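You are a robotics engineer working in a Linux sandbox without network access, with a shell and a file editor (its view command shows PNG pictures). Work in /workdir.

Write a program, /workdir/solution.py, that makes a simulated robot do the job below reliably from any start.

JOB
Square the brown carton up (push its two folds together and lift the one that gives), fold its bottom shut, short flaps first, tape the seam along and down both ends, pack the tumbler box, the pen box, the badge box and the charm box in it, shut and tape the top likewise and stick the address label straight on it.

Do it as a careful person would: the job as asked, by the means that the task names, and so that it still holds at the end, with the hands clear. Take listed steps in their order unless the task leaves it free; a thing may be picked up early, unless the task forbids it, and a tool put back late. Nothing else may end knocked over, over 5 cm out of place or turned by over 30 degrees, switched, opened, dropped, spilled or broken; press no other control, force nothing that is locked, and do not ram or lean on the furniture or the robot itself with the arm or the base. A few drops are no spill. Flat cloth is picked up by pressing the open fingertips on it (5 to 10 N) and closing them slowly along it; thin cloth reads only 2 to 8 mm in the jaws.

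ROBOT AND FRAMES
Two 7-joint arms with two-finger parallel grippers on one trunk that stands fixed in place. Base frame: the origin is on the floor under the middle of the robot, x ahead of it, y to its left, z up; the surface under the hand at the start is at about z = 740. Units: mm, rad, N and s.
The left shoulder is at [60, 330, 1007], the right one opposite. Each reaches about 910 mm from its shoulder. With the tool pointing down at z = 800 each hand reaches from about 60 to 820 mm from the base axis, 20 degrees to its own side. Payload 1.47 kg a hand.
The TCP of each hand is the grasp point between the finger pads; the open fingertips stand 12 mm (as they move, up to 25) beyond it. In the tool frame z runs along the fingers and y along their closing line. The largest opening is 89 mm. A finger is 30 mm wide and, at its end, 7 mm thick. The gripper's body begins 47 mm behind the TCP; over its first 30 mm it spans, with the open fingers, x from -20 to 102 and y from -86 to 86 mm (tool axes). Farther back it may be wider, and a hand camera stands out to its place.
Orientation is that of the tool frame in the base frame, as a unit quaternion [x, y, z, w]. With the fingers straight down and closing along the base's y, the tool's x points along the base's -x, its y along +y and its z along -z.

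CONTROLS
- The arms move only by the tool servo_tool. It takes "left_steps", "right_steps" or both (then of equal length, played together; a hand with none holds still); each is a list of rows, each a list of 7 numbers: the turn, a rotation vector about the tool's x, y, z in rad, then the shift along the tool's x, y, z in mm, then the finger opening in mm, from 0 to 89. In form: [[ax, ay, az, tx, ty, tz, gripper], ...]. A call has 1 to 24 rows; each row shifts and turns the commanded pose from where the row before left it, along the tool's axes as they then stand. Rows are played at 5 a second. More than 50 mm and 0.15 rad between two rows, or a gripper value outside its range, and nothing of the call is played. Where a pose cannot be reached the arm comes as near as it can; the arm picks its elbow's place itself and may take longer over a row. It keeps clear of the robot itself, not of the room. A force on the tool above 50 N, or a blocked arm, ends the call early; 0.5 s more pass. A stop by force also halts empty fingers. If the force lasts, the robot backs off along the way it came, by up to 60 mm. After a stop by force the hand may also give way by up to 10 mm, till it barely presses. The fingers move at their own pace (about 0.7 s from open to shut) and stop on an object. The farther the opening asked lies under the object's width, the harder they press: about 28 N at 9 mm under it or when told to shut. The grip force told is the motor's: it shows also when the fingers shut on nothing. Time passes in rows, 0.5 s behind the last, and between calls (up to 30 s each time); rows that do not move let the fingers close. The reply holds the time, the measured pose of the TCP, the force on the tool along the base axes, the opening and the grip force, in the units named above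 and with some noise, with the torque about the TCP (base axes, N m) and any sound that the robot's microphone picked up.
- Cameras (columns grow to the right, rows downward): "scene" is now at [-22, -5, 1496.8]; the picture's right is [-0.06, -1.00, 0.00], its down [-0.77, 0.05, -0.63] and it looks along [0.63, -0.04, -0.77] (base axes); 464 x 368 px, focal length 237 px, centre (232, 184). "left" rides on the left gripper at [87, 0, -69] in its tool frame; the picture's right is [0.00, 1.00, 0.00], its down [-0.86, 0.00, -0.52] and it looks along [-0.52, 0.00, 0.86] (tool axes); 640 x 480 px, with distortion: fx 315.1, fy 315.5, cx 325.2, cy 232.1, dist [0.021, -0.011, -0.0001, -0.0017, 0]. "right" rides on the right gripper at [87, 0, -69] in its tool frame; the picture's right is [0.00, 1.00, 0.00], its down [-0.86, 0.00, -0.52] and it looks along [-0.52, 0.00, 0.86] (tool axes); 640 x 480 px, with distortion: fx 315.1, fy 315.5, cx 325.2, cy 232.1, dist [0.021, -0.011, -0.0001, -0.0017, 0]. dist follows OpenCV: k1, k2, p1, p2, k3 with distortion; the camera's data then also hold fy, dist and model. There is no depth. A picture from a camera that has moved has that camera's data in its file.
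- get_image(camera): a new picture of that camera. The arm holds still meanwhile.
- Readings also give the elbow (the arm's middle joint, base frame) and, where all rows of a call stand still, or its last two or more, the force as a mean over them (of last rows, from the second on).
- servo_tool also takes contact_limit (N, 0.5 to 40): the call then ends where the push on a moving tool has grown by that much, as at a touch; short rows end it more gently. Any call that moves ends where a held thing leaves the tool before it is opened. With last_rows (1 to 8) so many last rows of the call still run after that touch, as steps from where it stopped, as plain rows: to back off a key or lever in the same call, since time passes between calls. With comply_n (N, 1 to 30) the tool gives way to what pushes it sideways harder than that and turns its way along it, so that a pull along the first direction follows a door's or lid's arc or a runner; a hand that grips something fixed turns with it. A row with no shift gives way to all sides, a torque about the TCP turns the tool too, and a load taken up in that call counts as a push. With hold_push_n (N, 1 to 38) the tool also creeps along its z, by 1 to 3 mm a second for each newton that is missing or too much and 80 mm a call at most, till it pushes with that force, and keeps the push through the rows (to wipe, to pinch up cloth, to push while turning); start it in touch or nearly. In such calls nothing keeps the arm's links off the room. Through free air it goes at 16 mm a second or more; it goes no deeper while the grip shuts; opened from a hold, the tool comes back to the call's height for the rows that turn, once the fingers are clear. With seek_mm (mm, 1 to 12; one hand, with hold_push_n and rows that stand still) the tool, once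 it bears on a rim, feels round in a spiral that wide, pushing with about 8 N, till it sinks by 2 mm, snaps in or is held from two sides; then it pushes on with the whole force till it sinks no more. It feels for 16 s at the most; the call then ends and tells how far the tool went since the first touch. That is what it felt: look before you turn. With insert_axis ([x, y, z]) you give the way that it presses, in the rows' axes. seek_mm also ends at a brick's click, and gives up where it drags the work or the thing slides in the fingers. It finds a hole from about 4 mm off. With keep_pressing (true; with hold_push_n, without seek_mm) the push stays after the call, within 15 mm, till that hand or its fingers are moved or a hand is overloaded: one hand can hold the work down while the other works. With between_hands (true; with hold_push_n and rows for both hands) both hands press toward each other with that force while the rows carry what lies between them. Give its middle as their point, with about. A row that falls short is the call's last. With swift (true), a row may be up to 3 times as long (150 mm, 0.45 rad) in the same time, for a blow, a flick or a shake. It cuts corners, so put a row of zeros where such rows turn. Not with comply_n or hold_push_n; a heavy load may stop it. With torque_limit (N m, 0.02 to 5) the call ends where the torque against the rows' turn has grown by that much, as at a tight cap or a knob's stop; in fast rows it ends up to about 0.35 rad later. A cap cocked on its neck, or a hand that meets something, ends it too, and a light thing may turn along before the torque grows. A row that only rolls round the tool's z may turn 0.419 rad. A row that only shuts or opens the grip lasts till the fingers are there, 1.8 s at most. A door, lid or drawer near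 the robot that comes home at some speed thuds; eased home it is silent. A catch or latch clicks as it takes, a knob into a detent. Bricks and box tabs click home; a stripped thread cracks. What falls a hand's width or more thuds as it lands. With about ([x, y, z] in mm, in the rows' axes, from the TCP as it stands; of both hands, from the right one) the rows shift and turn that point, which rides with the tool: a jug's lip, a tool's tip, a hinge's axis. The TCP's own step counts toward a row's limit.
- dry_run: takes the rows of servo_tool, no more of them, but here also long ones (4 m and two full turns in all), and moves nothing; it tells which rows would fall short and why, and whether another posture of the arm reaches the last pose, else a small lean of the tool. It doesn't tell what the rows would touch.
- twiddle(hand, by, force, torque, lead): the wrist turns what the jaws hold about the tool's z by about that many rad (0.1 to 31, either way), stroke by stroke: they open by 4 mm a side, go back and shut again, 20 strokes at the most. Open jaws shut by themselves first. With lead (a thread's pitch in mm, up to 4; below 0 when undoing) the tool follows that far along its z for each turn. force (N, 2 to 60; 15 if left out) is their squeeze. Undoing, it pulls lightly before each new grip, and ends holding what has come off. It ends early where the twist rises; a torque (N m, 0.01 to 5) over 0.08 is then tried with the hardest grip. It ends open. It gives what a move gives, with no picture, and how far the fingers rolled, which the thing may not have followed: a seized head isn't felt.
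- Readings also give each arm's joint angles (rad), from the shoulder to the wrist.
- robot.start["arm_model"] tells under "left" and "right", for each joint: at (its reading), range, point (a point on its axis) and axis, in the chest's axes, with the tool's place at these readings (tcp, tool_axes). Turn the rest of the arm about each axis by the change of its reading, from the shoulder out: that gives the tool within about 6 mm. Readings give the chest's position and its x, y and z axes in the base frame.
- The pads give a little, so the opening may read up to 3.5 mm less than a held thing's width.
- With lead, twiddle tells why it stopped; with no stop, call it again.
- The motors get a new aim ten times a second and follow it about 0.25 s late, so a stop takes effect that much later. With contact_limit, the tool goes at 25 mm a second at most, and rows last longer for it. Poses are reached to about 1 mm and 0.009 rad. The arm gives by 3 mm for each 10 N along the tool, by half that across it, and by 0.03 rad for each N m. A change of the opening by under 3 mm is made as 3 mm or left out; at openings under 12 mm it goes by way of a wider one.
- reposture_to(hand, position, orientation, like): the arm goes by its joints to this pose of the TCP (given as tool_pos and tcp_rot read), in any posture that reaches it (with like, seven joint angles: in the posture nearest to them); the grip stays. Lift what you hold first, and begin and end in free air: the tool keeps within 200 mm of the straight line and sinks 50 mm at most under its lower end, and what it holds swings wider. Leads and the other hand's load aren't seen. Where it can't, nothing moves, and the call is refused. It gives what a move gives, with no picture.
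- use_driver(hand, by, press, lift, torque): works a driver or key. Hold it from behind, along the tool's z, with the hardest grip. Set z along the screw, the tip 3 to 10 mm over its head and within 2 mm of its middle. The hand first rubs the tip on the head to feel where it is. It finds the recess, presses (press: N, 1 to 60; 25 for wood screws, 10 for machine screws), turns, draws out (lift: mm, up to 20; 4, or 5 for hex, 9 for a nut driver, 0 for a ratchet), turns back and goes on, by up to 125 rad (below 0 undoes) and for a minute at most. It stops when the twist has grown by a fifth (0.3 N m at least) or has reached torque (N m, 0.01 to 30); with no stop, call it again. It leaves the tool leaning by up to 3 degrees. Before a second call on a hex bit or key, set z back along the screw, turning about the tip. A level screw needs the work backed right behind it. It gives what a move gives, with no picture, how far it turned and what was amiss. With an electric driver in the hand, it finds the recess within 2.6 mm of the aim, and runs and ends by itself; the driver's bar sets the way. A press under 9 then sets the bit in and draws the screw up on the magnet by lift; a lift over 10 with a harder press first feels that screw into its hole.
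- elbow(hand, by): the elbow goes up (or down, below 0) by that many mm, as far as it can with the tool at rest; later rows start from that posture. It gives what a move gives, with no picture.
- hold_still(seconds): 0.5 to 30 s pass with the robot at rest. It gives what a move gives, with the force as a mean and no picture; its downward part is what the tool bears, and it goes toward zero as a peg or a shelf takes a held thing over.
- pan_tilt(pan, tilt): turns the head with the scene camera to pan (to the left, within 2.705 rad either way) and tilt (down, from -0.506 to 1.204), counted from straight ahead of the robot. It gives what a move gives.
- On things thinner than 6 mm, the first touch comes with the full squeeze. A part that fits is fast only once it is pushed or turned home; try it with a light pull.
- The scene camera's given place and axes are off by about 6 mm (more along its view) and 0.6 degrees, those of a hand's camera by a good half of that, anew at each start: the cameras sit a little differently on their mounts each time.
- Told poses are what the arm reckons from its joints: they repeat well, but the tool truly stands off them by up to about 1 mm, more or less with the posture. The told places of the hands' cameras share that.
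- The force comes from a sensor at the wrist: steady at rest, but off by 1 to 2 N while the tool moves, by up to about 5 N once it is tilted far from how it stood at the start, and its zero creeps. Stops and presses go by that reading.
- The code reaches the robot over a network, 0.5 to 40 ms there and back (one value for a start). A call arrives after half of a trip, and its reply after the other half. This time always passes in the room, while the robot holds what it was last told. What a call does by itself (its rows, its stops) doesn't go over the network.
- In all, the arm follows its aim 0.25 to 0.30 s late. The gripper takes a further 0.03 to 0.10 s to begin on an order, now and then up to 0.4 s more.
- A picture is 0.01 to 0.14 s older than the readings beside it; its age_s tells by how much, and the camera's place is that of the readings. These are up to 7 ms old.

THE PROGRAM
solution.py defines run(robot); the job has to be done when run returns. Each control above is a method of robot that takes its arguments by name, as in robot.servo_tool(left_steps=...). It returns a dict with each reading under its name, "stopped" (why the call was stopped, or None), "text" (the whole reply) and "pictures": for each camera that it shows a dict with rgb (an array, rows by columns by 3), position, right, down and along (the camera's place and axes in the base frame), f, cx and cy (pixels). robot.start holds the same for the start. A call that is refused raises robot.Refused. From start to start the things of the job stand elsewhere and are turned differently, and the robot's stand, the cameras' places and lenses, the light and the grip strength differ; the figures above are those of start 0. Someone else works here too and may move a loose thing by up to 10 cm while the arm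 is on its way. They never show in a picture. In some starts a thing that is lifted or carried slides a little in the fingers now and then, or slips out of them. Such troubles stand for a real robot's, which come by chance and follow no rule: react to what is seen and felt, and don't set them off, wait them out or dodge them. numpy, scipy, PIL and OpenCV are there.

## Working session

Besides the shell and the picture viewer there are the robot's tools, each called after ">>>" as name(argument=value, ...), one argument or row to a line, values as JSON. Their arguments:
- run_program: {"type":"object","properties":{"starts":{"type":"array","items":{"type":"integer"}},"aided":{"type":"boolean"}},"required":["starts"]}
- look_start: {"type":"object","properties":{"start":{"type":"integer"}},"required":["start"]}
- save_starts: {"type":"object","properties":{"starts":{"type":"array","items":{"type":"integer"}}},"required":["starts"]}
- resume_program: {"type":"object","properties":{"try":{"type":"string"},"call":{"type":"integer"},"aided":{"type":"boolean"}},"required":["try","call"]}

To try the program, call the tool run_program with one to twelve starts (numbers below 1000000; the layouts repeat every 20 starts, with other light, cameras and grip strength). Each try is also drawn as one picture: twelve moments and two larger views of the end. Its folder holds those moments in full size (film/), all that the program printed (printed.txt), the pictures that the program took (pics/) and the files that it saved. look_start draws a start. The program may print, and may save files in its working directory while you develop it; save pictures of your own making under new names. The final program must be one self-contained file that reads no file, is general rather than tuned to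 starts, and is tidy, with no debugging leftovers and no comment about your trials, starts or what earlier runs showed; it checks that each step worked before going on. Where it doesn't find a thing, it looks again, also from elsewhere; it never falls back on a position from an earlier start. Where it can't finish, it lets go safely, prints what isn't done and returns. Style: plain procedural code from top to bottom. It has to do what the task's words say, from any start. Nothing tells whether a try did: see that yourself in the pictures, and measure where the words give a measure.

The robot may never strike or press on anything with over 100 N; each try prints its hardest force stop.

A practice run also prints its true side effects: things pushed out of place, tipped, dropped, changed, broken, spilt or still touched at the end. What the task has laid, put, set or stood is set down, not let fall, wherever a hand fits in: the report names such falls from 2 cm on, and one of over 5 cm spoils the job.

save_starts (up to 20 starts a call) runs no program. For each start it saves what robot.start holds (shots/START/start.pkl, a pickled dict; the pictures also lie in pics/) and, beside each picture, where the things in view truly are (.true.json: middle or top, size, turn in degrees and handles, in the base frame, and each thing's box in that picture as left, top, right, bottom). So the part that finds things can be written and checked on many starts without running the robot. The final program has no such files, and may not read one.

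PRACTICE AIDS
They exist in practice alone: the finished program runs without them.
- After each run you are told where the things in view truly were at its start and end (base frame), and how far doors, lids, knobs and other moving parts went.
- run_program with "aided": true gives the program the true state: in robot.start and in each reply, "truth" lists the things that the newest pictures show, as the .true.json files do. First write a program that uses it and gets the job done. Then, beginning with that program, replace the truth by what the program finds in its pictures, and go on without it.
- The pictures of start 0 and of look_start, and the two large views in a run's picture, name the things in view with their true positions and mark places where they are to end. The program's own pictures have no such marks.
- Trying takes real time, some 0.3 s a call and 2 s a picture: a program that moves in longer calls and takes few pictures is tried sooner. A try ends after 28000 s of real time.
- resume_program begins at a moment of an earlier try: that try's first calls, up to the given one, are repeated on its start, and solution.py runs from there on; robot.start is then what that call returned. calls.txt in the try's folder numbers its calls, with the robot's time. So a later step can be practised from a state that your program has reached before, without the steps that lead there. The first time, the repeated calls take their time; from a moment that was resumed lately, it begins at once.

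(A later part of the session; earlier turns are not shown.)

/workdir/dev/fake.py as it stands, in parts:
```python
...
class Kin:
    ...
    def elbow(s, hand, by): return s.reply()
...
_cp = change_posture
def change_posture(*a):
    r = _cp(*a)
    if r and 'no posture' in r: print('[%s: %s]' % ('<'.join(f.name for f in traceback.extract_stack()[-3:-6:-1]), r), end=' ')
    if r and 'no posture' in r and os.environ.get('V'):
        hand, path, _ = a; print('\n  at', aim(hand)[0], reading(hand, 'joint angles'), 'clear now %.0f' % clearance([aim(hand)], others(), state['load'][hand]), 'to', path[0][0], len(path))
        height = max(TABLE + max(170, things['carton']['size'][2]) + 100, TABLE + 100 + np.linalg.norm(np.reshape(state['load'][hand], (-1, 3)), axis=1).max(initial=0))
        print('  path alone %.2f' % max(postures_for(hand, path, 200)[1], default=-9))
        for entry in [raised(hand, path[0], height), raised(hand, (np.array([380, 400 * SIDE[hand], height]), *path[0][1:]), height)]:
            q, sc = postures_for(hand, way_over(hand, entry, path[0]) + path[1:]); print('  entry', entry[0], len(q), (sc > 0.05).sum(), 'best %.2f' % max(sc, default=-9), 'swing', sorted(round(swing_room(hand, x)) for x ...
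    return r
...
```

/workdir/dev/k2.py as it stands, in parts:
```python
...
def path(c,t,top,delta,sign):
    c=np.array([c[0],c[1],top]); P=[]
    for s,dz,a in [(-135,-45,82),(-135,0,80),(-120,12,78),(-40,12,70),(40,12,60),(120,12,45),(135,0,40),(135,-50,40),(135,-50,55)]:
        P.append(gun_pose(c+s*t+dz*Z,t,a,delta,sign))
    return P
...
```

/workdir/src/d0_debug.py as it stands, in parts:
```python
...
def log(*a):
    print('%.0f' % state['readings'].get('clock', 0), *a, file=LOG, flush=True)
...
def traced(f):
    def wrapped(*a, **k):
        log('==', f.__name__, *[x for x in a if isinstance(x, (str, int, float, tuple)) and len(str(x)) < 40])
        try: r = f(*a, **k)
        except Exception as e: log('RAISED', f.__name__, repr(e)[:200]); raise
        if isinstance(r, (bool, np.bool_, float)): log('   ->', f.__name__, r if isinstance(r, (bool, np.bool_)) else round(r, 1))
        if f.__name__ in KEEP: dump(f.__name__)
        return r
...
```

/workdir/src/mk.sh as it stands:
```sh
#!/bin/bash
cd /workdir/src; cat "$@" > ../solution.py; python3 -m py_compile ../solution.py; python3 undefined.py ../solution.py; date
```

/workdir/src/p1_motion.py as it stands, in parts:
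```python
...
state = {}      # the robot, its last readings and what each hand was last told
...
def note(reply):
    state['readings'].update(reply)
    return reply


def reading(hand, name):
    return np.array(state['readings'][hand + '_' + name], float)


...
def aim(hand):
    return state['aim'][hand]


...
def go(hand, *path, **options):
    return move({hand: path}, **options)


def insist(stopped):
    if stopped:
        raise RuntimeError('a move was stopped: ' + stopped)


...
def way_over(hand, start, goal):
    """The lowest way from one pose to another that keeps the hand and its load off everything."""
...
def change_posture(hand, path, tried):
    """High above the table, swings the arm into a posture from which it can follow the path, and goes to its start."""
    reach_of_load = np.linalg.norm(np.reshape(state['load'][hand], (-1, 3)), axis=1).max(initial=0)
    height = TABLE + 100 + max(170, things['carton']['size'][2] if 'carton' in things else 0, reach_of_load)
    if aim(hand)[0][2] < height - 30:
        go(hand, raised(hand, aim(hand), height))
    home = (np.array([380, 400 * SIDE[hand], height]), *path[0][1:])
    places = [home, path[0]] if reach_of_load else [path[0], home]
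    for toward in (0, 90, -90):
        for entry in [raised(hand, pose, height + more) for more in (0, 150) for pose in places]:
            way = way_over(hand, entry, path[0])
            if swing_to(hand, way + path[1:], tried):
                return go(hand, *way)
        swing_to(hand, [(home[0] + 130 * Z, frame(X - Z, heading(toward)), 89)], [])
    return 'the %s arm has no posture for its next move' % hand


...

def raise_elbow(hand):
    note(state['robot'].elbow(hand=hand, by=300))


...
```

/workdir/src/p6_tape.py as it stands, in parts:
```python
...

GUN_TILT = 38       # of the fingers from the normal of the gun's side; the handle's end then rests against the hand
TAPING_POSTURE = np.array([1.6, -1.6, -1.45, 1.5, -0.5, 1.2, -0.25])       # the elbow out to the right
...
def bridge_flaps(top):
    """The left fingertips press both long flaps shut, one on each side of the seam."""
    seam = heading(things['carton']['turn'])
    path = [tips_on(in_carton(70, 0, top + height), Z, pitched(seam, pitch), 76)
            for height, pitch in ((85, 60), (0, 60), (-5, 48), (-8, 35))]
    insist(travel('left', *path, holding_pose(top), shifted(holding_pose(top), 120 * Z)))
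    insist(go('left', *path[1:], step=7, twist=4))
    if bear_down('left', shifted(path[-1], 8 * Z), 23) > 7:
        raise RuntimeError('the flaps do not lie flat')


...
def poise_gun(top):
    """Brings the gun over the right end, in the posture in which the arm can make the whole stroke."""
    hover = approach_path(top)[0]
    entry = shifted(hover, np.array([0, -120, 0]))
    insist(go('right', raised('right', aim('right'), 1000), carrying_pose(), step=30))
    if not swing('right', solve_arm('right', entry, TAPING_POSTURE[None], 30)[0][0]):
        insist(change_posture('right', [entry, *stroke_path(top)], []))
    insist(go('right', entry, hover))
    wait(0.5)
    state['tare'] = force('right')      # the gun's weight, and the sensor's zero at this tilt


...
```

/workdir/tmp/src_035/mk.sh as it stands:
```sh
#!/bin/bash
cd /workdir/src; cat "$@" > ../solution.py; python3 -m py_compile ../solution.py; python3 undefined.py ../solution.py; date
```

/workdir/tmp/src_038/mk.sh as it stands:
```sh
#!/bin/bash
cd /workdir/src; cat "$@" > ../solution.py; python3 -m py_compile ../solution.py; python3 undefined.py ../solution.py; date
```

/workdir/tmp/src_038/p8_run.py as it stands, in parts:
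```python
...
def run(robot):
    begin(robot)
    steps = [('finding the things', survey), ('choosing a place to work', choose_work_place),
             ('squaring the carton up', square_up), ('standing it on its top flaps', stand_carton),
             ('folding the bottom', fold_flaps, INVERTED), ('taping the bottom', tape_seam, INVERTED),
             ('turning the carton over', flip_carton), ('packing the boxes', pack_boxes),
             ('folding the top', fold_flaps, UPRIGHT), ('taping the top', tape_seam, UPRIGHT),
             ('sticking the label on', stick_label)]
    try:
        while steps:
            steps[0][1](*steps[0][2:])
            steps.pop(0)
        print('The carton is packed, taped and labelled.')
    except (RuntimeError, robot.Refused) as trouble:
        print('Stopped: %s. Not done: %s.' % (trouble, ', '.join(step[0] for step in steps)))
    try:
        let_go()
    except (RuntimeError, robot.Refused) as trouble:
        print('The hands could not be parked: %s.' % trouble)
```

```bash
cd /workdir; python3 - <<'EOF'
p='src/p6_tape.py'; s=open(p).read()
s=s.replace("GUN_TILT = 38 ","GUN_TILT = 43 ").replace("the handle's end then rests against the hand","the handle then rests against the palm")
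s=s.replace("""    insist(go('right', entry, hover))
""","""    insist(go('right', entry, hover))
    set_elbow('right', 1075)
""")
s=s.replace("""    insist(go('left', *path[1:], step=7, twist=4))
""","""    set_elbow('left', 1300)
    insist(go('left', *path[1:], step=7, twist=4))
""")
open(p,'w').write(s)
p='src/p1_motion.py'; s=open(p).read()
s=s.replace('''def raise_elbow(hand):
    note(state['robot'].elbow(hand=hand, by=300))
''','''def set_elbow(hand, height):
    note(state['robot'].elbow(hand=hand, by=float(np.clip(height - reading(hand, 'elbow')[2], -300, 300))))
''')
s=s.replace("    return 'the %s arm has no posture for its next move' % hand\n","    return go(hand, *way_over(hand, aim(hand), path[0]))\n")
open(p,'w').write(s)
p='src/p8_run.py'; s=open(p).read()
s=s.replace("except (RuntimeError, robot.Refused) as trouble","except Exception as trouble")
open(p,'w').write(s)
p='src/d0_debug.py'; s=open(p).read()
s=s.replace("except Exception as e: log('RAISED', f.__name__, repr(e)[:200]); raise","except Exception as e: log('RAISED', f.__name__, repr(e)[:200], '' if isinstance(e, RuntimeError) else traceback.format_exc()); raise")
s+='''_set_elbow = set_elbow
def set_elbow(hand, height):
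    e = reading(hand, 'elbow'); _set_elbow(hand, height); log('ELBOW', hand, e, reading(hand, 'elbow'), reading(hand, 'joint angles').round(2).tolist())
'''
open(p,'w').write(s)
p='dev/fake.py'; s=open(p).read()
s=s.replace("""    r = _cp(*a)
    if r and 'no posture' in r: print""","""    n = len(a[2]); r = _cp(*a)
    if len(a[2]) == n: r0, r = r, 'no posture'
    else: r0 = r
    if r and 'no posture' in r: print""").replace("""    return r
def picture""","""    return r0
def picture""")
open(p,'w').write(s)
EOF
dev/all.sh; ls runs/038_start14/*.pkl; grep -n "RAISED\|== [a-z_]*$" runs/038_start14/log.txt | tail -20
```

```text
0: r:bad Pl Pl Pr Pr Pr Pr Pl Pl l:tum r:tum r:pen r:bad r:cha Pr Pl Pr Pr Pr Pl Pl Pl Pl Pl OK
1: Pl drag l:pen Pl Pl Pr Pl Pr Pr Pl Pr Pl Pr Pr Pr Pl Pl l:tum r:tum Pl r:pen r:bad r:cha Pr Pl Pr Pr Pr Pr Pl Pl OK
2: Pl Pr Pr Pr Pl Pl Pr Pr Pl Pl l:tum Pl r:tum Pl l:pen r:pen r:bad r:cha r:cha Pl Pl Pr Pr Pr Pl Pl Pl Pl OK
3: Pr drag Pl Pr Pl Pr Pl Pr Pr Pr Pl l:tum Pl Pl r:tum l:pen Pl r:pen r:bad r:cha r:cha Pl Pr Pr Pr Pl Pl OK
4: Pl Pr Pl Pr Pl Pr Pr Pr Pr Pl r:tum l:pen Pl r:pen l:bad Pl Pl r:bad r:cha Pr Pl Pr Pr Pr Pl Pl Pl OK
5: drag Pr Pl Pr Pr Pr Pr Pr Pr Pl l:tum r:tum r:pen r:bad l:cha Pl r:cha Pl Pl Pl Pl Pr Pr Pl Pl Pl Pl OK
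6: l:pen Pl Pl Pr Pl Pr [travel<fold_long_flaps<fold_flaps: right fell short] Pr Pl Pr Pr Pr Pl Pl l:tum r:tum r:pen r:bad l:cha r:cha Pr Pl Pr Pr Pr Pl Pl OK
7: Pr Pl Pr Pr Pr Pl l:tum Pl r:tum r:pen r:bad r:cha Pl Pr Pr Pr Pl Pl Pl OK
8: l:pen Pr Pl Pl Pr Pr [back_off<tape_seam<run: left fell short] [back_off<tape_seam<run: left fell short] [back_off<tape_seam<run: left fell short] Pr Pl Pl l:tum r:tum Pl r:pen r:bad Pr r:cha Pr Pr Pr Pr Pr Pl Pl Pl OK
9: Pr Pl Pr Pr Pl Pr Pr Pr Pl r:tum r:pen r:bad l:cha r:cha Pr Pr Pr Pl Pl Pl Pl Pl OK
10: l:pen Pl Pl Pr Pl Pr Pr Pr Pr Pl Pl l:tum Pl r:tum r:pen r:bad r:cha Pr Pl Pr Pr Pl Pr Pl Pl OK
11: Pl Pr Pl Pl Pl Pr Pr Pr Pr Pr Pl Pl l:tum Pl r:tum r:pen l:bad r:bad Pr r:cha Pl Pr Pr Pr Pr Pr Pl Pl Pl OK
12: Pr r:cha Pr Pr Pr Pr Pl Pr Pr Pr Pl l:tum Pl Pl r:tum r:pen r:bad r:cha Pl Pr Pr Pr [cp<cp<travel: left fell short] Pl Pl OK
13: l:tum r:pen Pl Pr Pr Pr Pl Pr Pr Pr Pl r:tum r:pen r:bad r:cha Pr Pr Pr Pr Pl Pl Pl Pl Pl OK
14: Pl drag l:pen Pr Pl Pr Pr Pr [cp<cp<travel: right fell short] Pr Pr Pr Pr Pl l:tum Pl r:tum r:pen r:bad l:cha Pl r:cha Pl Pr Pr Pr Pr Pl Pl Pl Pl OK
15: drag r:pen Pl Pr Pr Pl Pr Pr Pr Pr Pr Pl Pl l:tum Pl r:tum r:pen r:bad r:cha Pr Pl Pr Pr Pr Pl Pr Pl Pl Pl Pl OK
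16: l:bad Pl Pr Pl Pr Pl Pr Pr Pr Pr Pl l:tum r:tum r:pen r:bad r:cha Pr r:cha Pr Pr Pr Pl Pl Pl Pl OK
17: [cp<cp<travel: left fell short] Pl Pl Pr Pr Pr Pl Pr Pr Pl r:tum r:pen r:bad l:cha r:cha Pl Pl Pr Pr Pl Pl Pl OK
18: drag l:pen Pr Pl Pr Pl Pr Pl Pr [travel<fold_long_flaps<fold_flaps: right fell short] Pr Pl Pl Pr Pr Pl Pl l:tum Pl r:tum l:pen r:pen l:bad r:bad r:cha Pr Pl Pr Pr Pr Pl Pl Pl Pl OK
19: Pl Pr Pr [cp<cp<travel: right fell short] Pr Pr Pr Pl l:tum Pl r:tum l:pen r:pen r:bad l:cha r:cha Pl Pl Pr Pr Pl Pl OK
runs/038_start14/at0030_survey.pkl
runs/038_start14/at0032_choose_work_place.pkl
runs/038_start14/at0157_square_up.pkl
runs/038_start14/at0230_stand_carton.pkl
runs/038_start14/at0317_fold_flaps.pkl
runs/038_start14/at0497_tape_seam.pkl
runs/038_start14/at0556_flip_carton.pkl
runs/038_start14/at0642_pack.pkl
runs/038_start14/at0695_pack.pkl
runs/038_start14/at0750_pack.pkl
runs/038_start14/at0826_pack.pkl
26:32 == square_up
27:32 == plan_drag
71:99 == raise_fold
88:157 == stand_carton
89:157 == turn_carton
100:190 == turn_carton
114:218 == true_up_camera
159:334 == take_gun
253:450 RAISED run_tape RuntimeError('a move was stopped: the right arm fell short')
263:457 == lay_gun_down
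275:480 == keep_gun_at_home
282:489 == tape_share
285:493 == tape_share
288:496 == tape_share
291:497 == flip_carton
292:497 == turn_carton
310:556 == pack_boxes
370:642 == push_to_near_wall
549:922 RAISED pack_boxes RuntimeError('the carton was not found')
550:922 == let_go
```

```bash
cd /workdir/src; ./mk.sh p[1-8]_*.py d0_debug.py; cp -r /workdir/src /workdir/tmp/src_042
```

```text
undefined Spy line 1710
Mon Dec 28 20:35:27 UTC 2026
```

>>> run_program(
  starts=[2,8],
  aided=true,
)

```text
start 2: the program ran to its end; ended at 567 s after 386 calls; force stops 0; side effects: oc gun is still touched; picture: runs/042_start2/film.png
truly, at the start (base frame, mm): brown carton middle [377.0, -146.0, 742.0], turned -80.0 degrees; tumbler box middle [634.0, 247.0, 768.0], turned 172.0 degrees; brown carton inside top [334.0, -154.0, 828.0], turned -80.0 degrees; pen box middle [684.0, 108.0, 752.0], turned 92.0 degrees; badge box middle [381.0, 69.0, 755.0], turned -114.0 degrees; charm box middle [569.0, -4.0, 752.0], turned -94.0 degrees; address label middle [569.0, 124.0, 830.0], turned -101.0 degrees; label block middle [569.0, 124.0, 785.0], turned -101.0 degrees; brown carton back wall middle [407.0, -313.0, 752.0], turned to 178.0 degrees (shut 90.0, open 0.0); brown carton left wall middle [371.0, -112.0, 749.0], turned to 2.0 degrees (shut 90.0, open 0.0); brown carton left top flap middle [460.0, -96.0, 749.0], turned to 0.0 degrees (shut 90.0, open 0.0); brown carton back top flap middle [499.0, -297.0, 752.0], turned to 0.0 degrees (shut 90.0, open 0.0); brown carton front top flap middle [470.0, -130.0, 742.0], turned to 0.0 degrees (shut 90.0, open 0.0); brown carton back bottom flap middle [314.0, -330.0, 752.0], turned to 0.0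 degrees (shut 90.0, open 0.0); brown carton front bottom flap middle [285.0, -162.0, 742.0], turned to 0.0 degrees (shut 90.0, open 0.0); brown carton left bottom flap middle [283.0, -127.0, 749.0], turned to 0.0 degrees (shut 90.0, open 0.0)
truly, at the end (base frame, mm): brown carton middle [405.0, -257.0, 876.0], turned -58.0 degrees; tumbler box middle [634.0, 247.0, 768.0], turned 172.0 degrees; brown carton inside top [478.0, -211.0, 921.0], turned -58.0 degrees; pen box middle [684.0, 108.0, 752.0], turned 92.0 degrees; badge box middle [381.0, 69.0, 755.0], turned -114.0 degrees; charm box middle [569.0, -4.0, 752.0], turned -94.0 degrees; address label middle [569.0, 124.0, 830.0], turned -101.0 degrees; brown carton front bottom flap middle [441.0, -234.0, 927.0], turned to 90.2 degrees (shut 90.0, open 0.0); brown carton front top flap middle [405.0, -257.0, 783.0], turned to 0.6 degrees (shut 90.0, open 0.0); brown carton back bottom flap middle [516.0, -188.0, 927.0], turned to 90.3 degrees (shut 90.0, open 0.0)
truly, parts that move: brown carton back wall turns from 90 (shut) to 0 (open) degrees: 178 at the start, 49.3 to 178 on the way, 90.1 at the end; brown carton left wall turns from 90 (shut) to 0 (open) degrees: 2 at the start, 2 to 130.7 on the way, 89.9 at the end; brown carton left top flap turns from 90 (shut) to 0 (open) degrees: 0 at the start, 0 to 0 on the way, -0 at the end; brown carton back top flap turns from 90 (shut) to 0 (open) degrees: 0 at the start, -0.3 to 2.4 on the way, 1 at the end; brown carton front top flap turns from 90 (shut) to 0 (open) degrees: 0 at the start, -0.1 to 1.4 on the way, 0.6 at the end; brown carton back bottom flap turns from 90 (shut) to 0 (open) degrees: 0 at the start, 0 to 90.3 on the way, 90.3 at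 the end; brown carton front bottom flap turns from 90 (shut) to 0 (open) degrees: 0 at the start, 0 to 90.3 on the way, 90.2 at the end; brown carton left bottom flap turns from 90 (shut) to 0 (open) degrees: 0 at the start, 0 to 106.7 on the way, 90 at the end
Stopped: the gun was not found. Not done: taping the bottom, turning the carton over, packing the boxes, folding the top, taping the top, sticking the label on.

start 8: the program ran to its end; ended at 743 s after 431 calls; force stops 0; side effects: none; picture: runs/042_start8/film.png
truly, at the start (base frame, mm): brown carton middle [490.0, -60.0, 742.0], turned -90.0 degrees; tumbler box middle [546.0, 298.0, 768.0], turned -22.0 degrees; brown carton inside top [445.0, -60.0, 828.0], turned -90.0 degrees; pen box middle [431.0, 122.0, 752.0], turned -12.0 degrees; badge box middle [584.0, 157.0, 755.0], turned -105.0 degrees; charm box middle [384.0, 250.0, 752.0], turned 167.0 degrees; address label middle [700.0, 175.0, 830.0], turned -90.0 degrees; brown carton left wall middle [490.0, -25.0, 749.0], turned to 2.0 degrees (shut 90.0, open 0.0); brown carton front bottom flap middle [396.0, -60.0, 742.0], turned to 0.0 degrees (shut 90.0, open 0.0); brown carton left bottom flap middle [400.0, -25.0, 749.0], turned to 0.0 degrees (shut 90.0, open 0.0); brown carton back wall middle [490.0, -230.0, 752.0], turned to 178.0 degrees (shut 90.0, open 0.0); brown carton back bottom flap middle [396.0, -230.0, 752.0], turned to 0.0 degrees (shut 90.0, open 0.0); brown carton left top flap middle [580.0, -25.0, 749.0], turned to 0.0 degrees (shut 90.0, open 0.0); brown carton front top flap middle [584.0, -60.0, 742.0], turned to 0.0 degrees (shut 90.0, open 0.0); brown carton back top flap middle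 [584.0, -230.0, 752.0], turned to 0.0 degrees (shut 90.0, open 0.0); label block middle [700.0, 175.0, 785.0], turned -90.0 degrees
truly, at the end (base frame, mm): brown carton middle [450.0, -262.0, 876.0], turned -61.0 degrees; tumbler box middle [546.0, 298.0, 768.0], turned -22.0 degrees; brown carton inside top [526.0, -219.0, 921.0], turned -61.0 degrees; pen box middle [439.0, 182.0, 752.0], turned 26.0 degrees; badge box middle [584.0, 157.0, 755.0], turned -105.0 degrees; charm box middle [384.0, 250.0, 752.0], turned 167.0 degrees; address label middle [700.0, 175.0, 830.0], turned -90.0 degrees; blue tape gun middle [540.0, -506.0, 769.0], turned 11.0 degrees; brown carton front bottom flap middle [488.0, -241.0, 927.0], turned to 90.2 degrees (shut 90.0, open 0.0); brown carton front top flap middle [451.0, -261.0, 783.0], turned to 1.5 degrees (shut 90.0, open 0.0)
truly, parts that move: brown carton left wall turns from 90 (shut) to 0 (open) degrees: 2 at the start, 2 to 130.9 on the way, 89.7 at the end; brown carton front bottom flap turns from 90 (shut) to 0 (open) degrees: 0 at the start, 0 to 90.3 on the way, 90.2 at the end; brown carton left bottom flap turns from 90 (shut) to 0 (open) degrees: 0 at the start, 0 to 108.3 on the way, 90 at the end; brown carton back wall turns from 90 (shut) to 0 (open) degrees: 178 at the start, 49.1 to 178 on the way, 90.3 at the end; brown carton back bottom flap turns from 90 (shut) to 0 (open) degrees: 0 at the start, 0 to 90.3 on the way, 90.2 at the end; brown carton left top flap turns from 90 (shut) to 0 (open) degrees: 0 at the start, 0 to 0 on the way, -0 at the end; brown carton front top flap turns from 90 (shut) to 0 (open) degrees: 0 at the start, -0.4 to 1.5 on the way, 1.5 at the end; brown carton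 back top flap turns from 90 (shut) to 0 (open) degrees: 0 at the start, 0 to 3.5 on the way, 2.1 at the end
Stopped: the tape does not run along the seam and down both ends. Not done: taping the bottom, turning the carton over, packing the boxes, folding the top, taping the top, sticking the label on.
```

```bash
cd /workdir; sed -n '/== tape_seam/,$p' runs/042_start2/log.txt | cut -c1-190 | head -190
```

```text
245 == tape_seam 928.5
248 travel<park r [ 331 -582 1020] F[ 0.1 -0.1  0.4] w88.9  
248 == bridge_flaps 928.5
250 change_posture<change_posture l [ 330  462 1090] F[-0.2  0.6  1. ] w0.0  
254 change_posture<change_posture l [ 432 -135 1037] F[0.7 0.  2.2] w75.7  
254 POSTURE left [ 0.4 -1.3 -0.7  2.7 -0.7  1.3 -0.9] [ 0.5  0.   0.4  2.   0.1  0.6 -0.2] 
255 ELBOW left [ 106.2  282.8 1296.8] [ 106.9  282.1 1297. ] [0.48, 0.05, 0.4, 1.99, 0.12, 0.58, -0.24]
259 bridge_flaps<tape_seam l [ 429 -131  949] F[-0.2  3.  16.4] w78.0  
259 == bear_down left 23
260 bear_down<bridge_flaps l [ 429 -131  953] F[0.  2.5 9.8] w77.2  
261 bear_down<bridge_flaps l [ 429 -131  949] F[-0.6  3.  14.4] w78.0  
262 bear_down<bridge_flaps l [ 430 -132  948] F[-0.4  3.8 21.2] w79.6  
262    -> bear_down -2.3
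262 == take_gun
265 travel<look r [ 491 -510 1032] F[-0.2  0.2  0.1] w88.9  
265 SPOT v15 gun [ 538.2 -526.8] -4.8 form 0 clear 
271 change_posture<change_posture r [ 417 -534  854] F[-0.1  0.   0.1] w56.2  
271 POSTURE right [ 0.1 -0.4 -0.5  2.3 -0.3  0.7  0.2] [ 0.8 -0.6 -1.7  2.6 -2.2 -0.  -2. ] 
271 SPOT v16 gun [ 532.2 -528.2] -5.7 form 0 clear true [536.0, -523.0, 769.0] -5.0
273 take_gun<tape_seam r [ 464 -538  802] F[0.2 0.1 0. ] w56.2  
275 take_gun<tape_seam r [ 491 -540  773] F[-0.9 -0.1  0.1] w56.2  
277 set_jaws<take_gun r [ 492 -540  774] F[0.1 1.5 2.9] w21.8  
278 take_gun<tape_seam r [ 491 -540  823] F[-0.1  0.1 -4. ] w21.8 g26  
278 == poise_gun 928.5
281 poise_gun<tape_seam r [ 454 -566 1022] F[ 0.   0.5 -4.1] w21.8 g26  
282 change_posture<change_posture r [ 454 -567 1053] F[-0.1  0.2 -3.8] w21.8 g26  
302 change_posture<change_posture r [ 555 -472 1187] F[ 0.4  0.4 -4.1] w21.8 g26  
302 POSTURE right [ 1.3  0.  -2.3  2.1 -2.2 -0.8 -1.5] [-0.   0.3 -0.9  1.5  1.3  2.  -0.8] 
304 poise_gun<tape_seam r [ 556 -354 1188] F[ 0.1  0.2 -3.8] w21.8 g26  
307 ELBOW right [  92.9 -357.9 1301.1] [  89.1 -610.1 1103. ] [1.5, -1.32, -1.11, 1.9, -0.34, 1.06, 0.21]
308 == run_tape 928.5
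311 run_tape<tape_seam r [ 637 -493  964] F[ 0.3 -0.1 -3.6] w21.8 g26  
311 == roll -8
313 roll<run_tape r [ 623 -472  966] F[ 3.4 -5.8 -3.2] w21.8 g26 : rip 
314 roll<run_tape r [ 622 -472  967] F[ 4.6 -8.3 -2.9] w21.8 g26  
315 roll<run_tape r [ 621 -471  980] F[ 3.9 -7.2 -4.9] w22.2 g26  
316 roll<run_tape r [ 622 -471  979] F[ 3.8 -7.1 -4.8] w22.2 g25  
316 roll<run_tape r [ 621 -470  980] F[ 4.9 -8.2 -4.6] w22.2 g26  
318 roll<run_tape r [ 621 -470  993] F[ 4.5 -8.3 -4.9] w22.2 g26 : rip 
319 roll<run_tape r [ 621 -469 1005] F[ 4.6 -7.5 -5.2] w22.2 g26 : rip 
319    -> roll -2.7
321 round_corner<run_tape r [ 613 -457 1038] F[ 4.1 -7.  -5.2] w22.2 g26  
322 round_corner<run_tape r [ 612 -453 1045] F[ 2.  -3.  -1.9] w21.8 g26 : rip 
322 == roll 1
326 roll<run_tape r [ 576 -391 1106] F[ 5.7 -8.9  8.5] w21.8 g26  
328 roll<run_tape r [ 560 -366 1118] F[  9.8 -15.3  11.5] w23.8 g26  
329 roll<run_tape r [ 538 -323 1117] F[-0.2  0.3  3.1] w22.2 g26 : rip 
330 roll<run_tape r [ 538 -324 1116] F[ 0.2 -0.7  5. ] w22.2 g26  
332 roll<run_tape r [ 520 -294 1122] F[ 0.9 -1.   6. ] w22.2 g26 : rip 
334 roll<run_tape r [ 503 -263 1125] F[ 0.7 -1.3  6.5] w21.8 g26 : rip, rip 
335 roll<run_tape r [ 486 -233 1128] F[ 0.8 -1.4  5.4] w21.8 g26 : rip 
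335    -> roll -0.9
335 == hold_beside_seam 928.5
337 back_off<hold_beside_seam l [ 429 -131  973] F[ 1.6 -0.1  3.1] w75.7  STOP stopped in row 3 (left hand): the held thing left the tool; the commanded pose is now the measured one
338 back_off<hold_beside_seam l [ 428 -131  973] F[1.8 0.  2.8] w75.7  
339 back_off<hold_beside_seam l [ 428 -132  973] F[ 1.7 -0.1  2.9] w75.7  
342 hold_beside_seam<run_tape l [493 -86 980] F[ 2.1 -0.3  1.7] w0.0  
342 == bear_down left 22
343 bear_down<hold_beside_seam l [493 -86 955] F[ 1.9 -0.8  1.9] w0.0  
344 bear_down<hold_beside_seam l [493 -86 955] F[-0.4  2.7 13.1] w0.0  
345 bear_down<hold_beside_seam l [494 -86 954] F[-2.2  5.3 21.5] w0.0  
345    -> bear_down -0.8
345 == roll -0.9199956750258462
347 roll<run_tape r [ 463 -193 1131] F[ 0.8 -1.   8.5] w21.8 g26  
349 roll<run_tape r [ 440 -152 1129] F[ 0.8 -1.   7.5] w21.8 g26 : rip 
351 roll<run_tape r [ 416 -111 1124] F[ 0.6 -1.4  6.3] w21.8 g25 : rip, rip 
353 roll<run_tape r [ 392  -70 1116] F[ 0.7 -0.5  6.9] w21.8 g25 : rip 
355 roll<run_tape r [ 370  -32 1104] F[ 0.7 -1.4  6.6] w21.8 g26 : rip 
355    -> roll -3.4
360 round_corner<run_tape r [ 335   30 1058] F[-1.5  1.9 -0.4] w21.8 g25  
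360 == roll 3
363 roll<run_tape r [317  58 994] F[-4.3  8.2  6.9] w22.2 g25  
364 roll<run_tape r [316  61 984] F[-6.7 11.7 11.3] w23.8 g26  
366 roll<run_tape r [315  61 968] F[-7.4 11.   9.2] w27.7 g26  
367 roll<run_tape r [314  62 954] F[-7.5 11.5  9.8] w30.4 g26  
367    -> roll -2.2
367 == lift_gun 928.5
368 back_off<lift_gun r [308  78 948] F[ 0.2 -0.7 -4.3] w30.8 g26  
370 back_off<lift_gun r [ 303   86 1086] F[ 0.3 -0.2 -4.4] w30.8 g26 : snap 
374 lift_gun<tape_seam r [ 555 -349 1192] F[-0.3 -0.2 -4.1] w21.8 g26  
374 == lay_gun_down
379 travel<lay_gun_down r [ 493 -540 1005] F[ 0.1 -0.3 -4.3] w21.8 g26  
381 lay_gun_down<tape_seam r [ 496 -544  839] F[ 0.  -0.3 -4.3] w21.8 g26  
381 == lower right
384 lower<lay_gun_down r [ 496 -544  790] F[ 0.2 -0.4 -4.2] w21.8 g26  
387 lower<lay_gun_down r [ 496 -545  774] F[ 0.1 -0.5 -1.7] w21.8 g26  STOP stopped in row 15 (right hand): the force on the tool changed by as much as was asked; the commanded pose now 
387    -> lower 1.0
388 set_jaws<release r [ 496 -545  774] F[ 0.3 -0.2  0. ] w55.8 g0  
391 back_off<lay_gun_down r [ 421 -537  900] F[ 0.2 -0.3 -0.1] w55.8 g0  
392 back_off<lay_gun_down r [ 421 -537  900] F[ 0.2 -0.1 -0.1] w55.8 g0  
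394 back_off<tape_seam l [ 496  -88 1054] F[ 2.1 -0.7  2.3] w0.0  
394 back_off<tape_seam l [ 496  -89 1054] F[ 2.  -0.6  1.9] w0.0  
394 == keep_gun_at_home
397 change_posture<change_posture r [ 422 -536 1028] F[-0.1 -0.5 -0.1] w55.8 g0  
402 change_posture<change_posture r [ 491 -507 1032] F[-0.1 -0.1  0.1] w88.9 g0  
402 POSTURE right [ 0.6 -1.4 -1.5  2.7 -1.7  0.8 -2.7] [ 0.6 -0.5 -0.8  2.3 -0.6  0.8  0.4] 
402 SPOT v17 gun [ 548.1 -535.2] -4.4 form 0 clear true [546.0, -532.0, 769.0] -5.0
402 == is_taped 928.5
408 travel<park l [ 331  460 1020] F[-0.1  0.3  0.6] w0.0  
410 travel<look r [ 422 -218 1141] F[-0.2 -0.8  0. ] w88.9  
410 SPOT v18 carton [ 477.1 -208.8] 122.1 form 0 clear true [ 476.5 -209.   876. ] 121.0 kbf=90 kw=90 fbf=90 ftf=1 lbf=90 ltf=-0 lw=90 rbf=90 rw=90
410 == tape_share
410    -> tape_share 1.0
414 travel<look r [ 534 -463  968] F[ 0.1 -0.2  0. ] w88.9  
414 == tape_share
414    -> tape_share 1.0
417 travel<look l [414  46 966] F[ 2.  -0.4  2.2] w88.9  
417 == tape_share
417    -> tape_share 0.0
417    -> is_taped False
420 travel<park r [ 331 -580 1021] F[-0.1 -0.6  0.3] w88.9  
420 == bridge_flaps 928.5
421 change_posture<change_posture l [ 415   46 1028] F[ 2.4 -0.5  2.3] w88.9  
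427 change_posture<change_posture l [ 436 -143 1036] F[ 1.1 -0.5  1.4] w75.7  
427 POSTURE left [-1.3  1.3  1.6  2.6 -0.3  0.3 -1.2] [-1.  -0.5  1.6  1.9  0.8  0.8 -0.7] 
428 ELBOW left [  21.1  185.  1264.1] [  94.   261.9 1295. ] [-1.58, -0.1, 2.44, 1.95, 0.22, 0.6, -0.28]
433 bridge_flaps<tape_seam l [ 434 -138  950] F[ 0.4  3.  14.2] w77.2  
433 == bear_down left 23
434 bear_down<bridge_flaps l [ 433 -138  951] F[ 2.2 -0.9  4. ] w76.0  
435 bear_down<bridge_flaps l [ 433 -138  950] F[-0.2  2.7 13. ] w76.8  
436 bear_down<bridge_flaps l [ 433 -138  950] F[-2.   4.1 20.4] w78.4  
436 bear_down<bridge_flaps l [ 433 -138  949] F[-3.   5.  22.3] w78.8  
436    -> bear_down -1.2
436 == take_gun
440 travel<look r [ 500 -515 1031] F[-0.2 -0.5  0. ] w88.9  
440 SPOT v21 gun [ 548.6 -535.8] 355.4 form 0 clear 
447 travel<take_gun r [ 427 -542  854] F[-0.1 -0.3 -0.1] w55.8  
447 SPOT v22 gun [ 542. -535.] -4.8 form 0 clear true [546.0, -532.0, 769.0] -5.0
450 take_gun<tape_seam r [ 473 -546  802] F[ 0.  -0.2  0.5] w55.8  
452 take_gun<tape_seam r [ 500 -548  773] F[-1.1 -0.7  0. ] w55.8  
453 set_jaws<take_gun r [ 501 -547  774] F[-0.5 -0.8  2.8] w21.8  
456 take_gun<tape_seam r [ 502 -548  823] F[ 0.2 -0.9 -4.2] w21.8 g26  
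456 == poise_gun 928.5
458 poise_gun<tape_seam r [ 454 -566 1021] F[ 0.  -0.6 -4. ] w21.8 g26  
463 poise_gun<tape_seam r [ 566 -354 1189] F[-0.5 -0.8 -4. ] w21.8 g26  
465 ELBOW right [  68.9 -542.1 1216. ] [ 120.1 -613.  1078. ] [1.62, -1.41, -1.08, 1.81, -0.47, 1.16, 0.27]
466 == run_tape 928.5
469 run_tape<tape_seam r [ 652 -493  967] F[-0.4 -0.6 -3.5] w21.8 g26  
469 == roll -8
471 roll<run_tape r [ 636 -470  966] F[ 2.7 -5.  -3.2] w21.8 g26 : rip 
472 roll<run_tape r [ 635 -470  967] F[ 4.1 -7.2 -2.9] w21.8 g26  
472 roll<run_tape r [ 635 -470  967] F[ 4.6 -8.4 -2.9] w21.8 g26  
474 roll<run_tape r [ 635 -469  980] F[ 3.6 -6.9 -5.2] w22.2 g26  
474 roll<run_tape r [ 634 -469  980] F[ 4.5 -8.  -4. ] w22.2 g26  
476 roll<run_tape r [ 634 -469  994] F[ 4.4 -8.3 -4.7] w22.2 g26 : rip 
477 roll<run_tape r [ 634 -468 1006] F[ 4.8 -8.2 -5.2] w22.2 g25 : rip 
477    -> roll -1.3
479 round_corner<run_tape r [ 627 -455 1039] F[ 3.8 -6.8 -4.4] w22.2 g26  
480 round_corner<run_tape r [ 625 -452 1045] F[ 1.5 -3.1 -1.1] w21.8 g26 : rip 
480 == roll 1
484 roll<run_tape r [ 586 -392 1106] F[ 4.9 -8.5  7.7] w21.8 g26  
486 roll<run_tape r [ 571 -370 1117] F[  9.5 -16.8  11.9] w22.6 g26  
487 roll<run_tape r [ 551 -335 1125] F[  6.2 -11.   11.8] w30.4 g26  
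489 roll<run_tape r [ 533 -303 1128] F[  7.  -10.2   4.6] w35.9 g26  
491 roll<run_tape r [ 510 -267 1128] F[ 0.1 -1.4  3.8] w21.8 g26 : rip 
492 roll<run_tape r [ 510 -267 1128] F[ 0.3 -1.4  5.6] w21.8 g26  
493 roll<run_tape r [ 492 -237 1130] F[ 0.8 -1.6  6.2] w21.8 g26 : rip, rip 
493    -> roll -4.1
493 == hold_beside_seam 928.5
495 back_off<hold_beside_seam l [ 433 -138  971] F[ 1.5 -0.4  3.1] w75.7  STOP stopped in row 3 (left hand): the held thing left the tool; the commanded pose is now the measured one
496 back_off<hold_beside_seam l [ 432 -137  971] F[ 1.6 -0.3  2.9] w75.7  
496 back_off<hold_beside_seam l [ 432 -137  971] F[ 1.3 -0.4  2.9] w75.7  
499 hold_beside_seam<run_tape l [496 -90 980] F[ 1.7 -0.6  1.8] w0.0  
499 == bear_down left 22
500 bear_down<hold_beside_seam l [496 -90 955] F[ 1.8 -0.4  2.3] w0.0  
501 bear_down<hold_beside_seam l [497 -90 955] F[ 0.6  1.1 11.3] w0.0  
502 bear_down<hold_beside_seam l [497 -89 954] F[-1.9  3.4 19.7] w0.0  
502 bear_down<hold_beside_seam l [498 -89 954] F[-3.2  5.5 21.9] w0.0  
502    -> bear_down -0.6
502 == roll -4.1439950867135025
505 roll<run_tape r [ 469 -199 1133] F[ 0.4 -1.5  6.9] w21.8 g26  
507 roll<run_tape r [ 444 -158 1132] F[-0.7 -1.5  6.6] w21.8 g26 : rip, rip 
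509 roll<run_tape r [ 419 -119 1126] F[ 0.7 -1.5  6.1] w21.8 g27 : rip 
511 roll<run_tape r [ 394  -79 1118] F[ 0.1 -1.4  6.4] w21.8 g26 : rip 
513 roll<run_tape r [ 370  -41 1105] F[ 0.2 -1.4  6.5] w21.8 g26 : rip 
513    -> roll -4.1
518 round_corner<run_tape r [ 332   20 1060] F[-2.   1.8  0.3] w21.8 g26  
518 == roll 3
521 roll<run_tape r [313  48 996] F[-6.5  9.   7.9] w22.2 g26  
522 roll<run_tape r [312  50 984] F[-7.  11.2  9.9] w25.0 g26  
524 roll<run_tape r [310  52 970] F[-7.6 11.6  9.9] w27.3 g25  
525 roll<run_tape r [310  54 955] F[-8.8 11.9  9.1] w30.8 g26  
525    -> roll -4.6
525 == lift_gun 928.5
526 back_off<lift_gun r [304  66 949] F[ 0.  -0.6 -3.9] w30.8 g26  
528 back_off<lift_gun r [ 299   74 1088] F[-0.1 -0.6 -4. ] w30.8 g26 : snap 
528 lift_gun<tape_seam r [ 330   24 1119] F[-0.2 -0.8 -3.7] w30.8 g26  STOP the right arm fell short
528    joints [[1.54, -0.22, -0.05, 2.28, -1.34, 1.53, 0.76]] [array([ 566.8, -353.8, 1188.7])] 62]
528 == lay_gun_down
530 set_jaws<release r [ 330   24 1119] F[-0.2 -0.5 -4.2] w57.3 g3  
```

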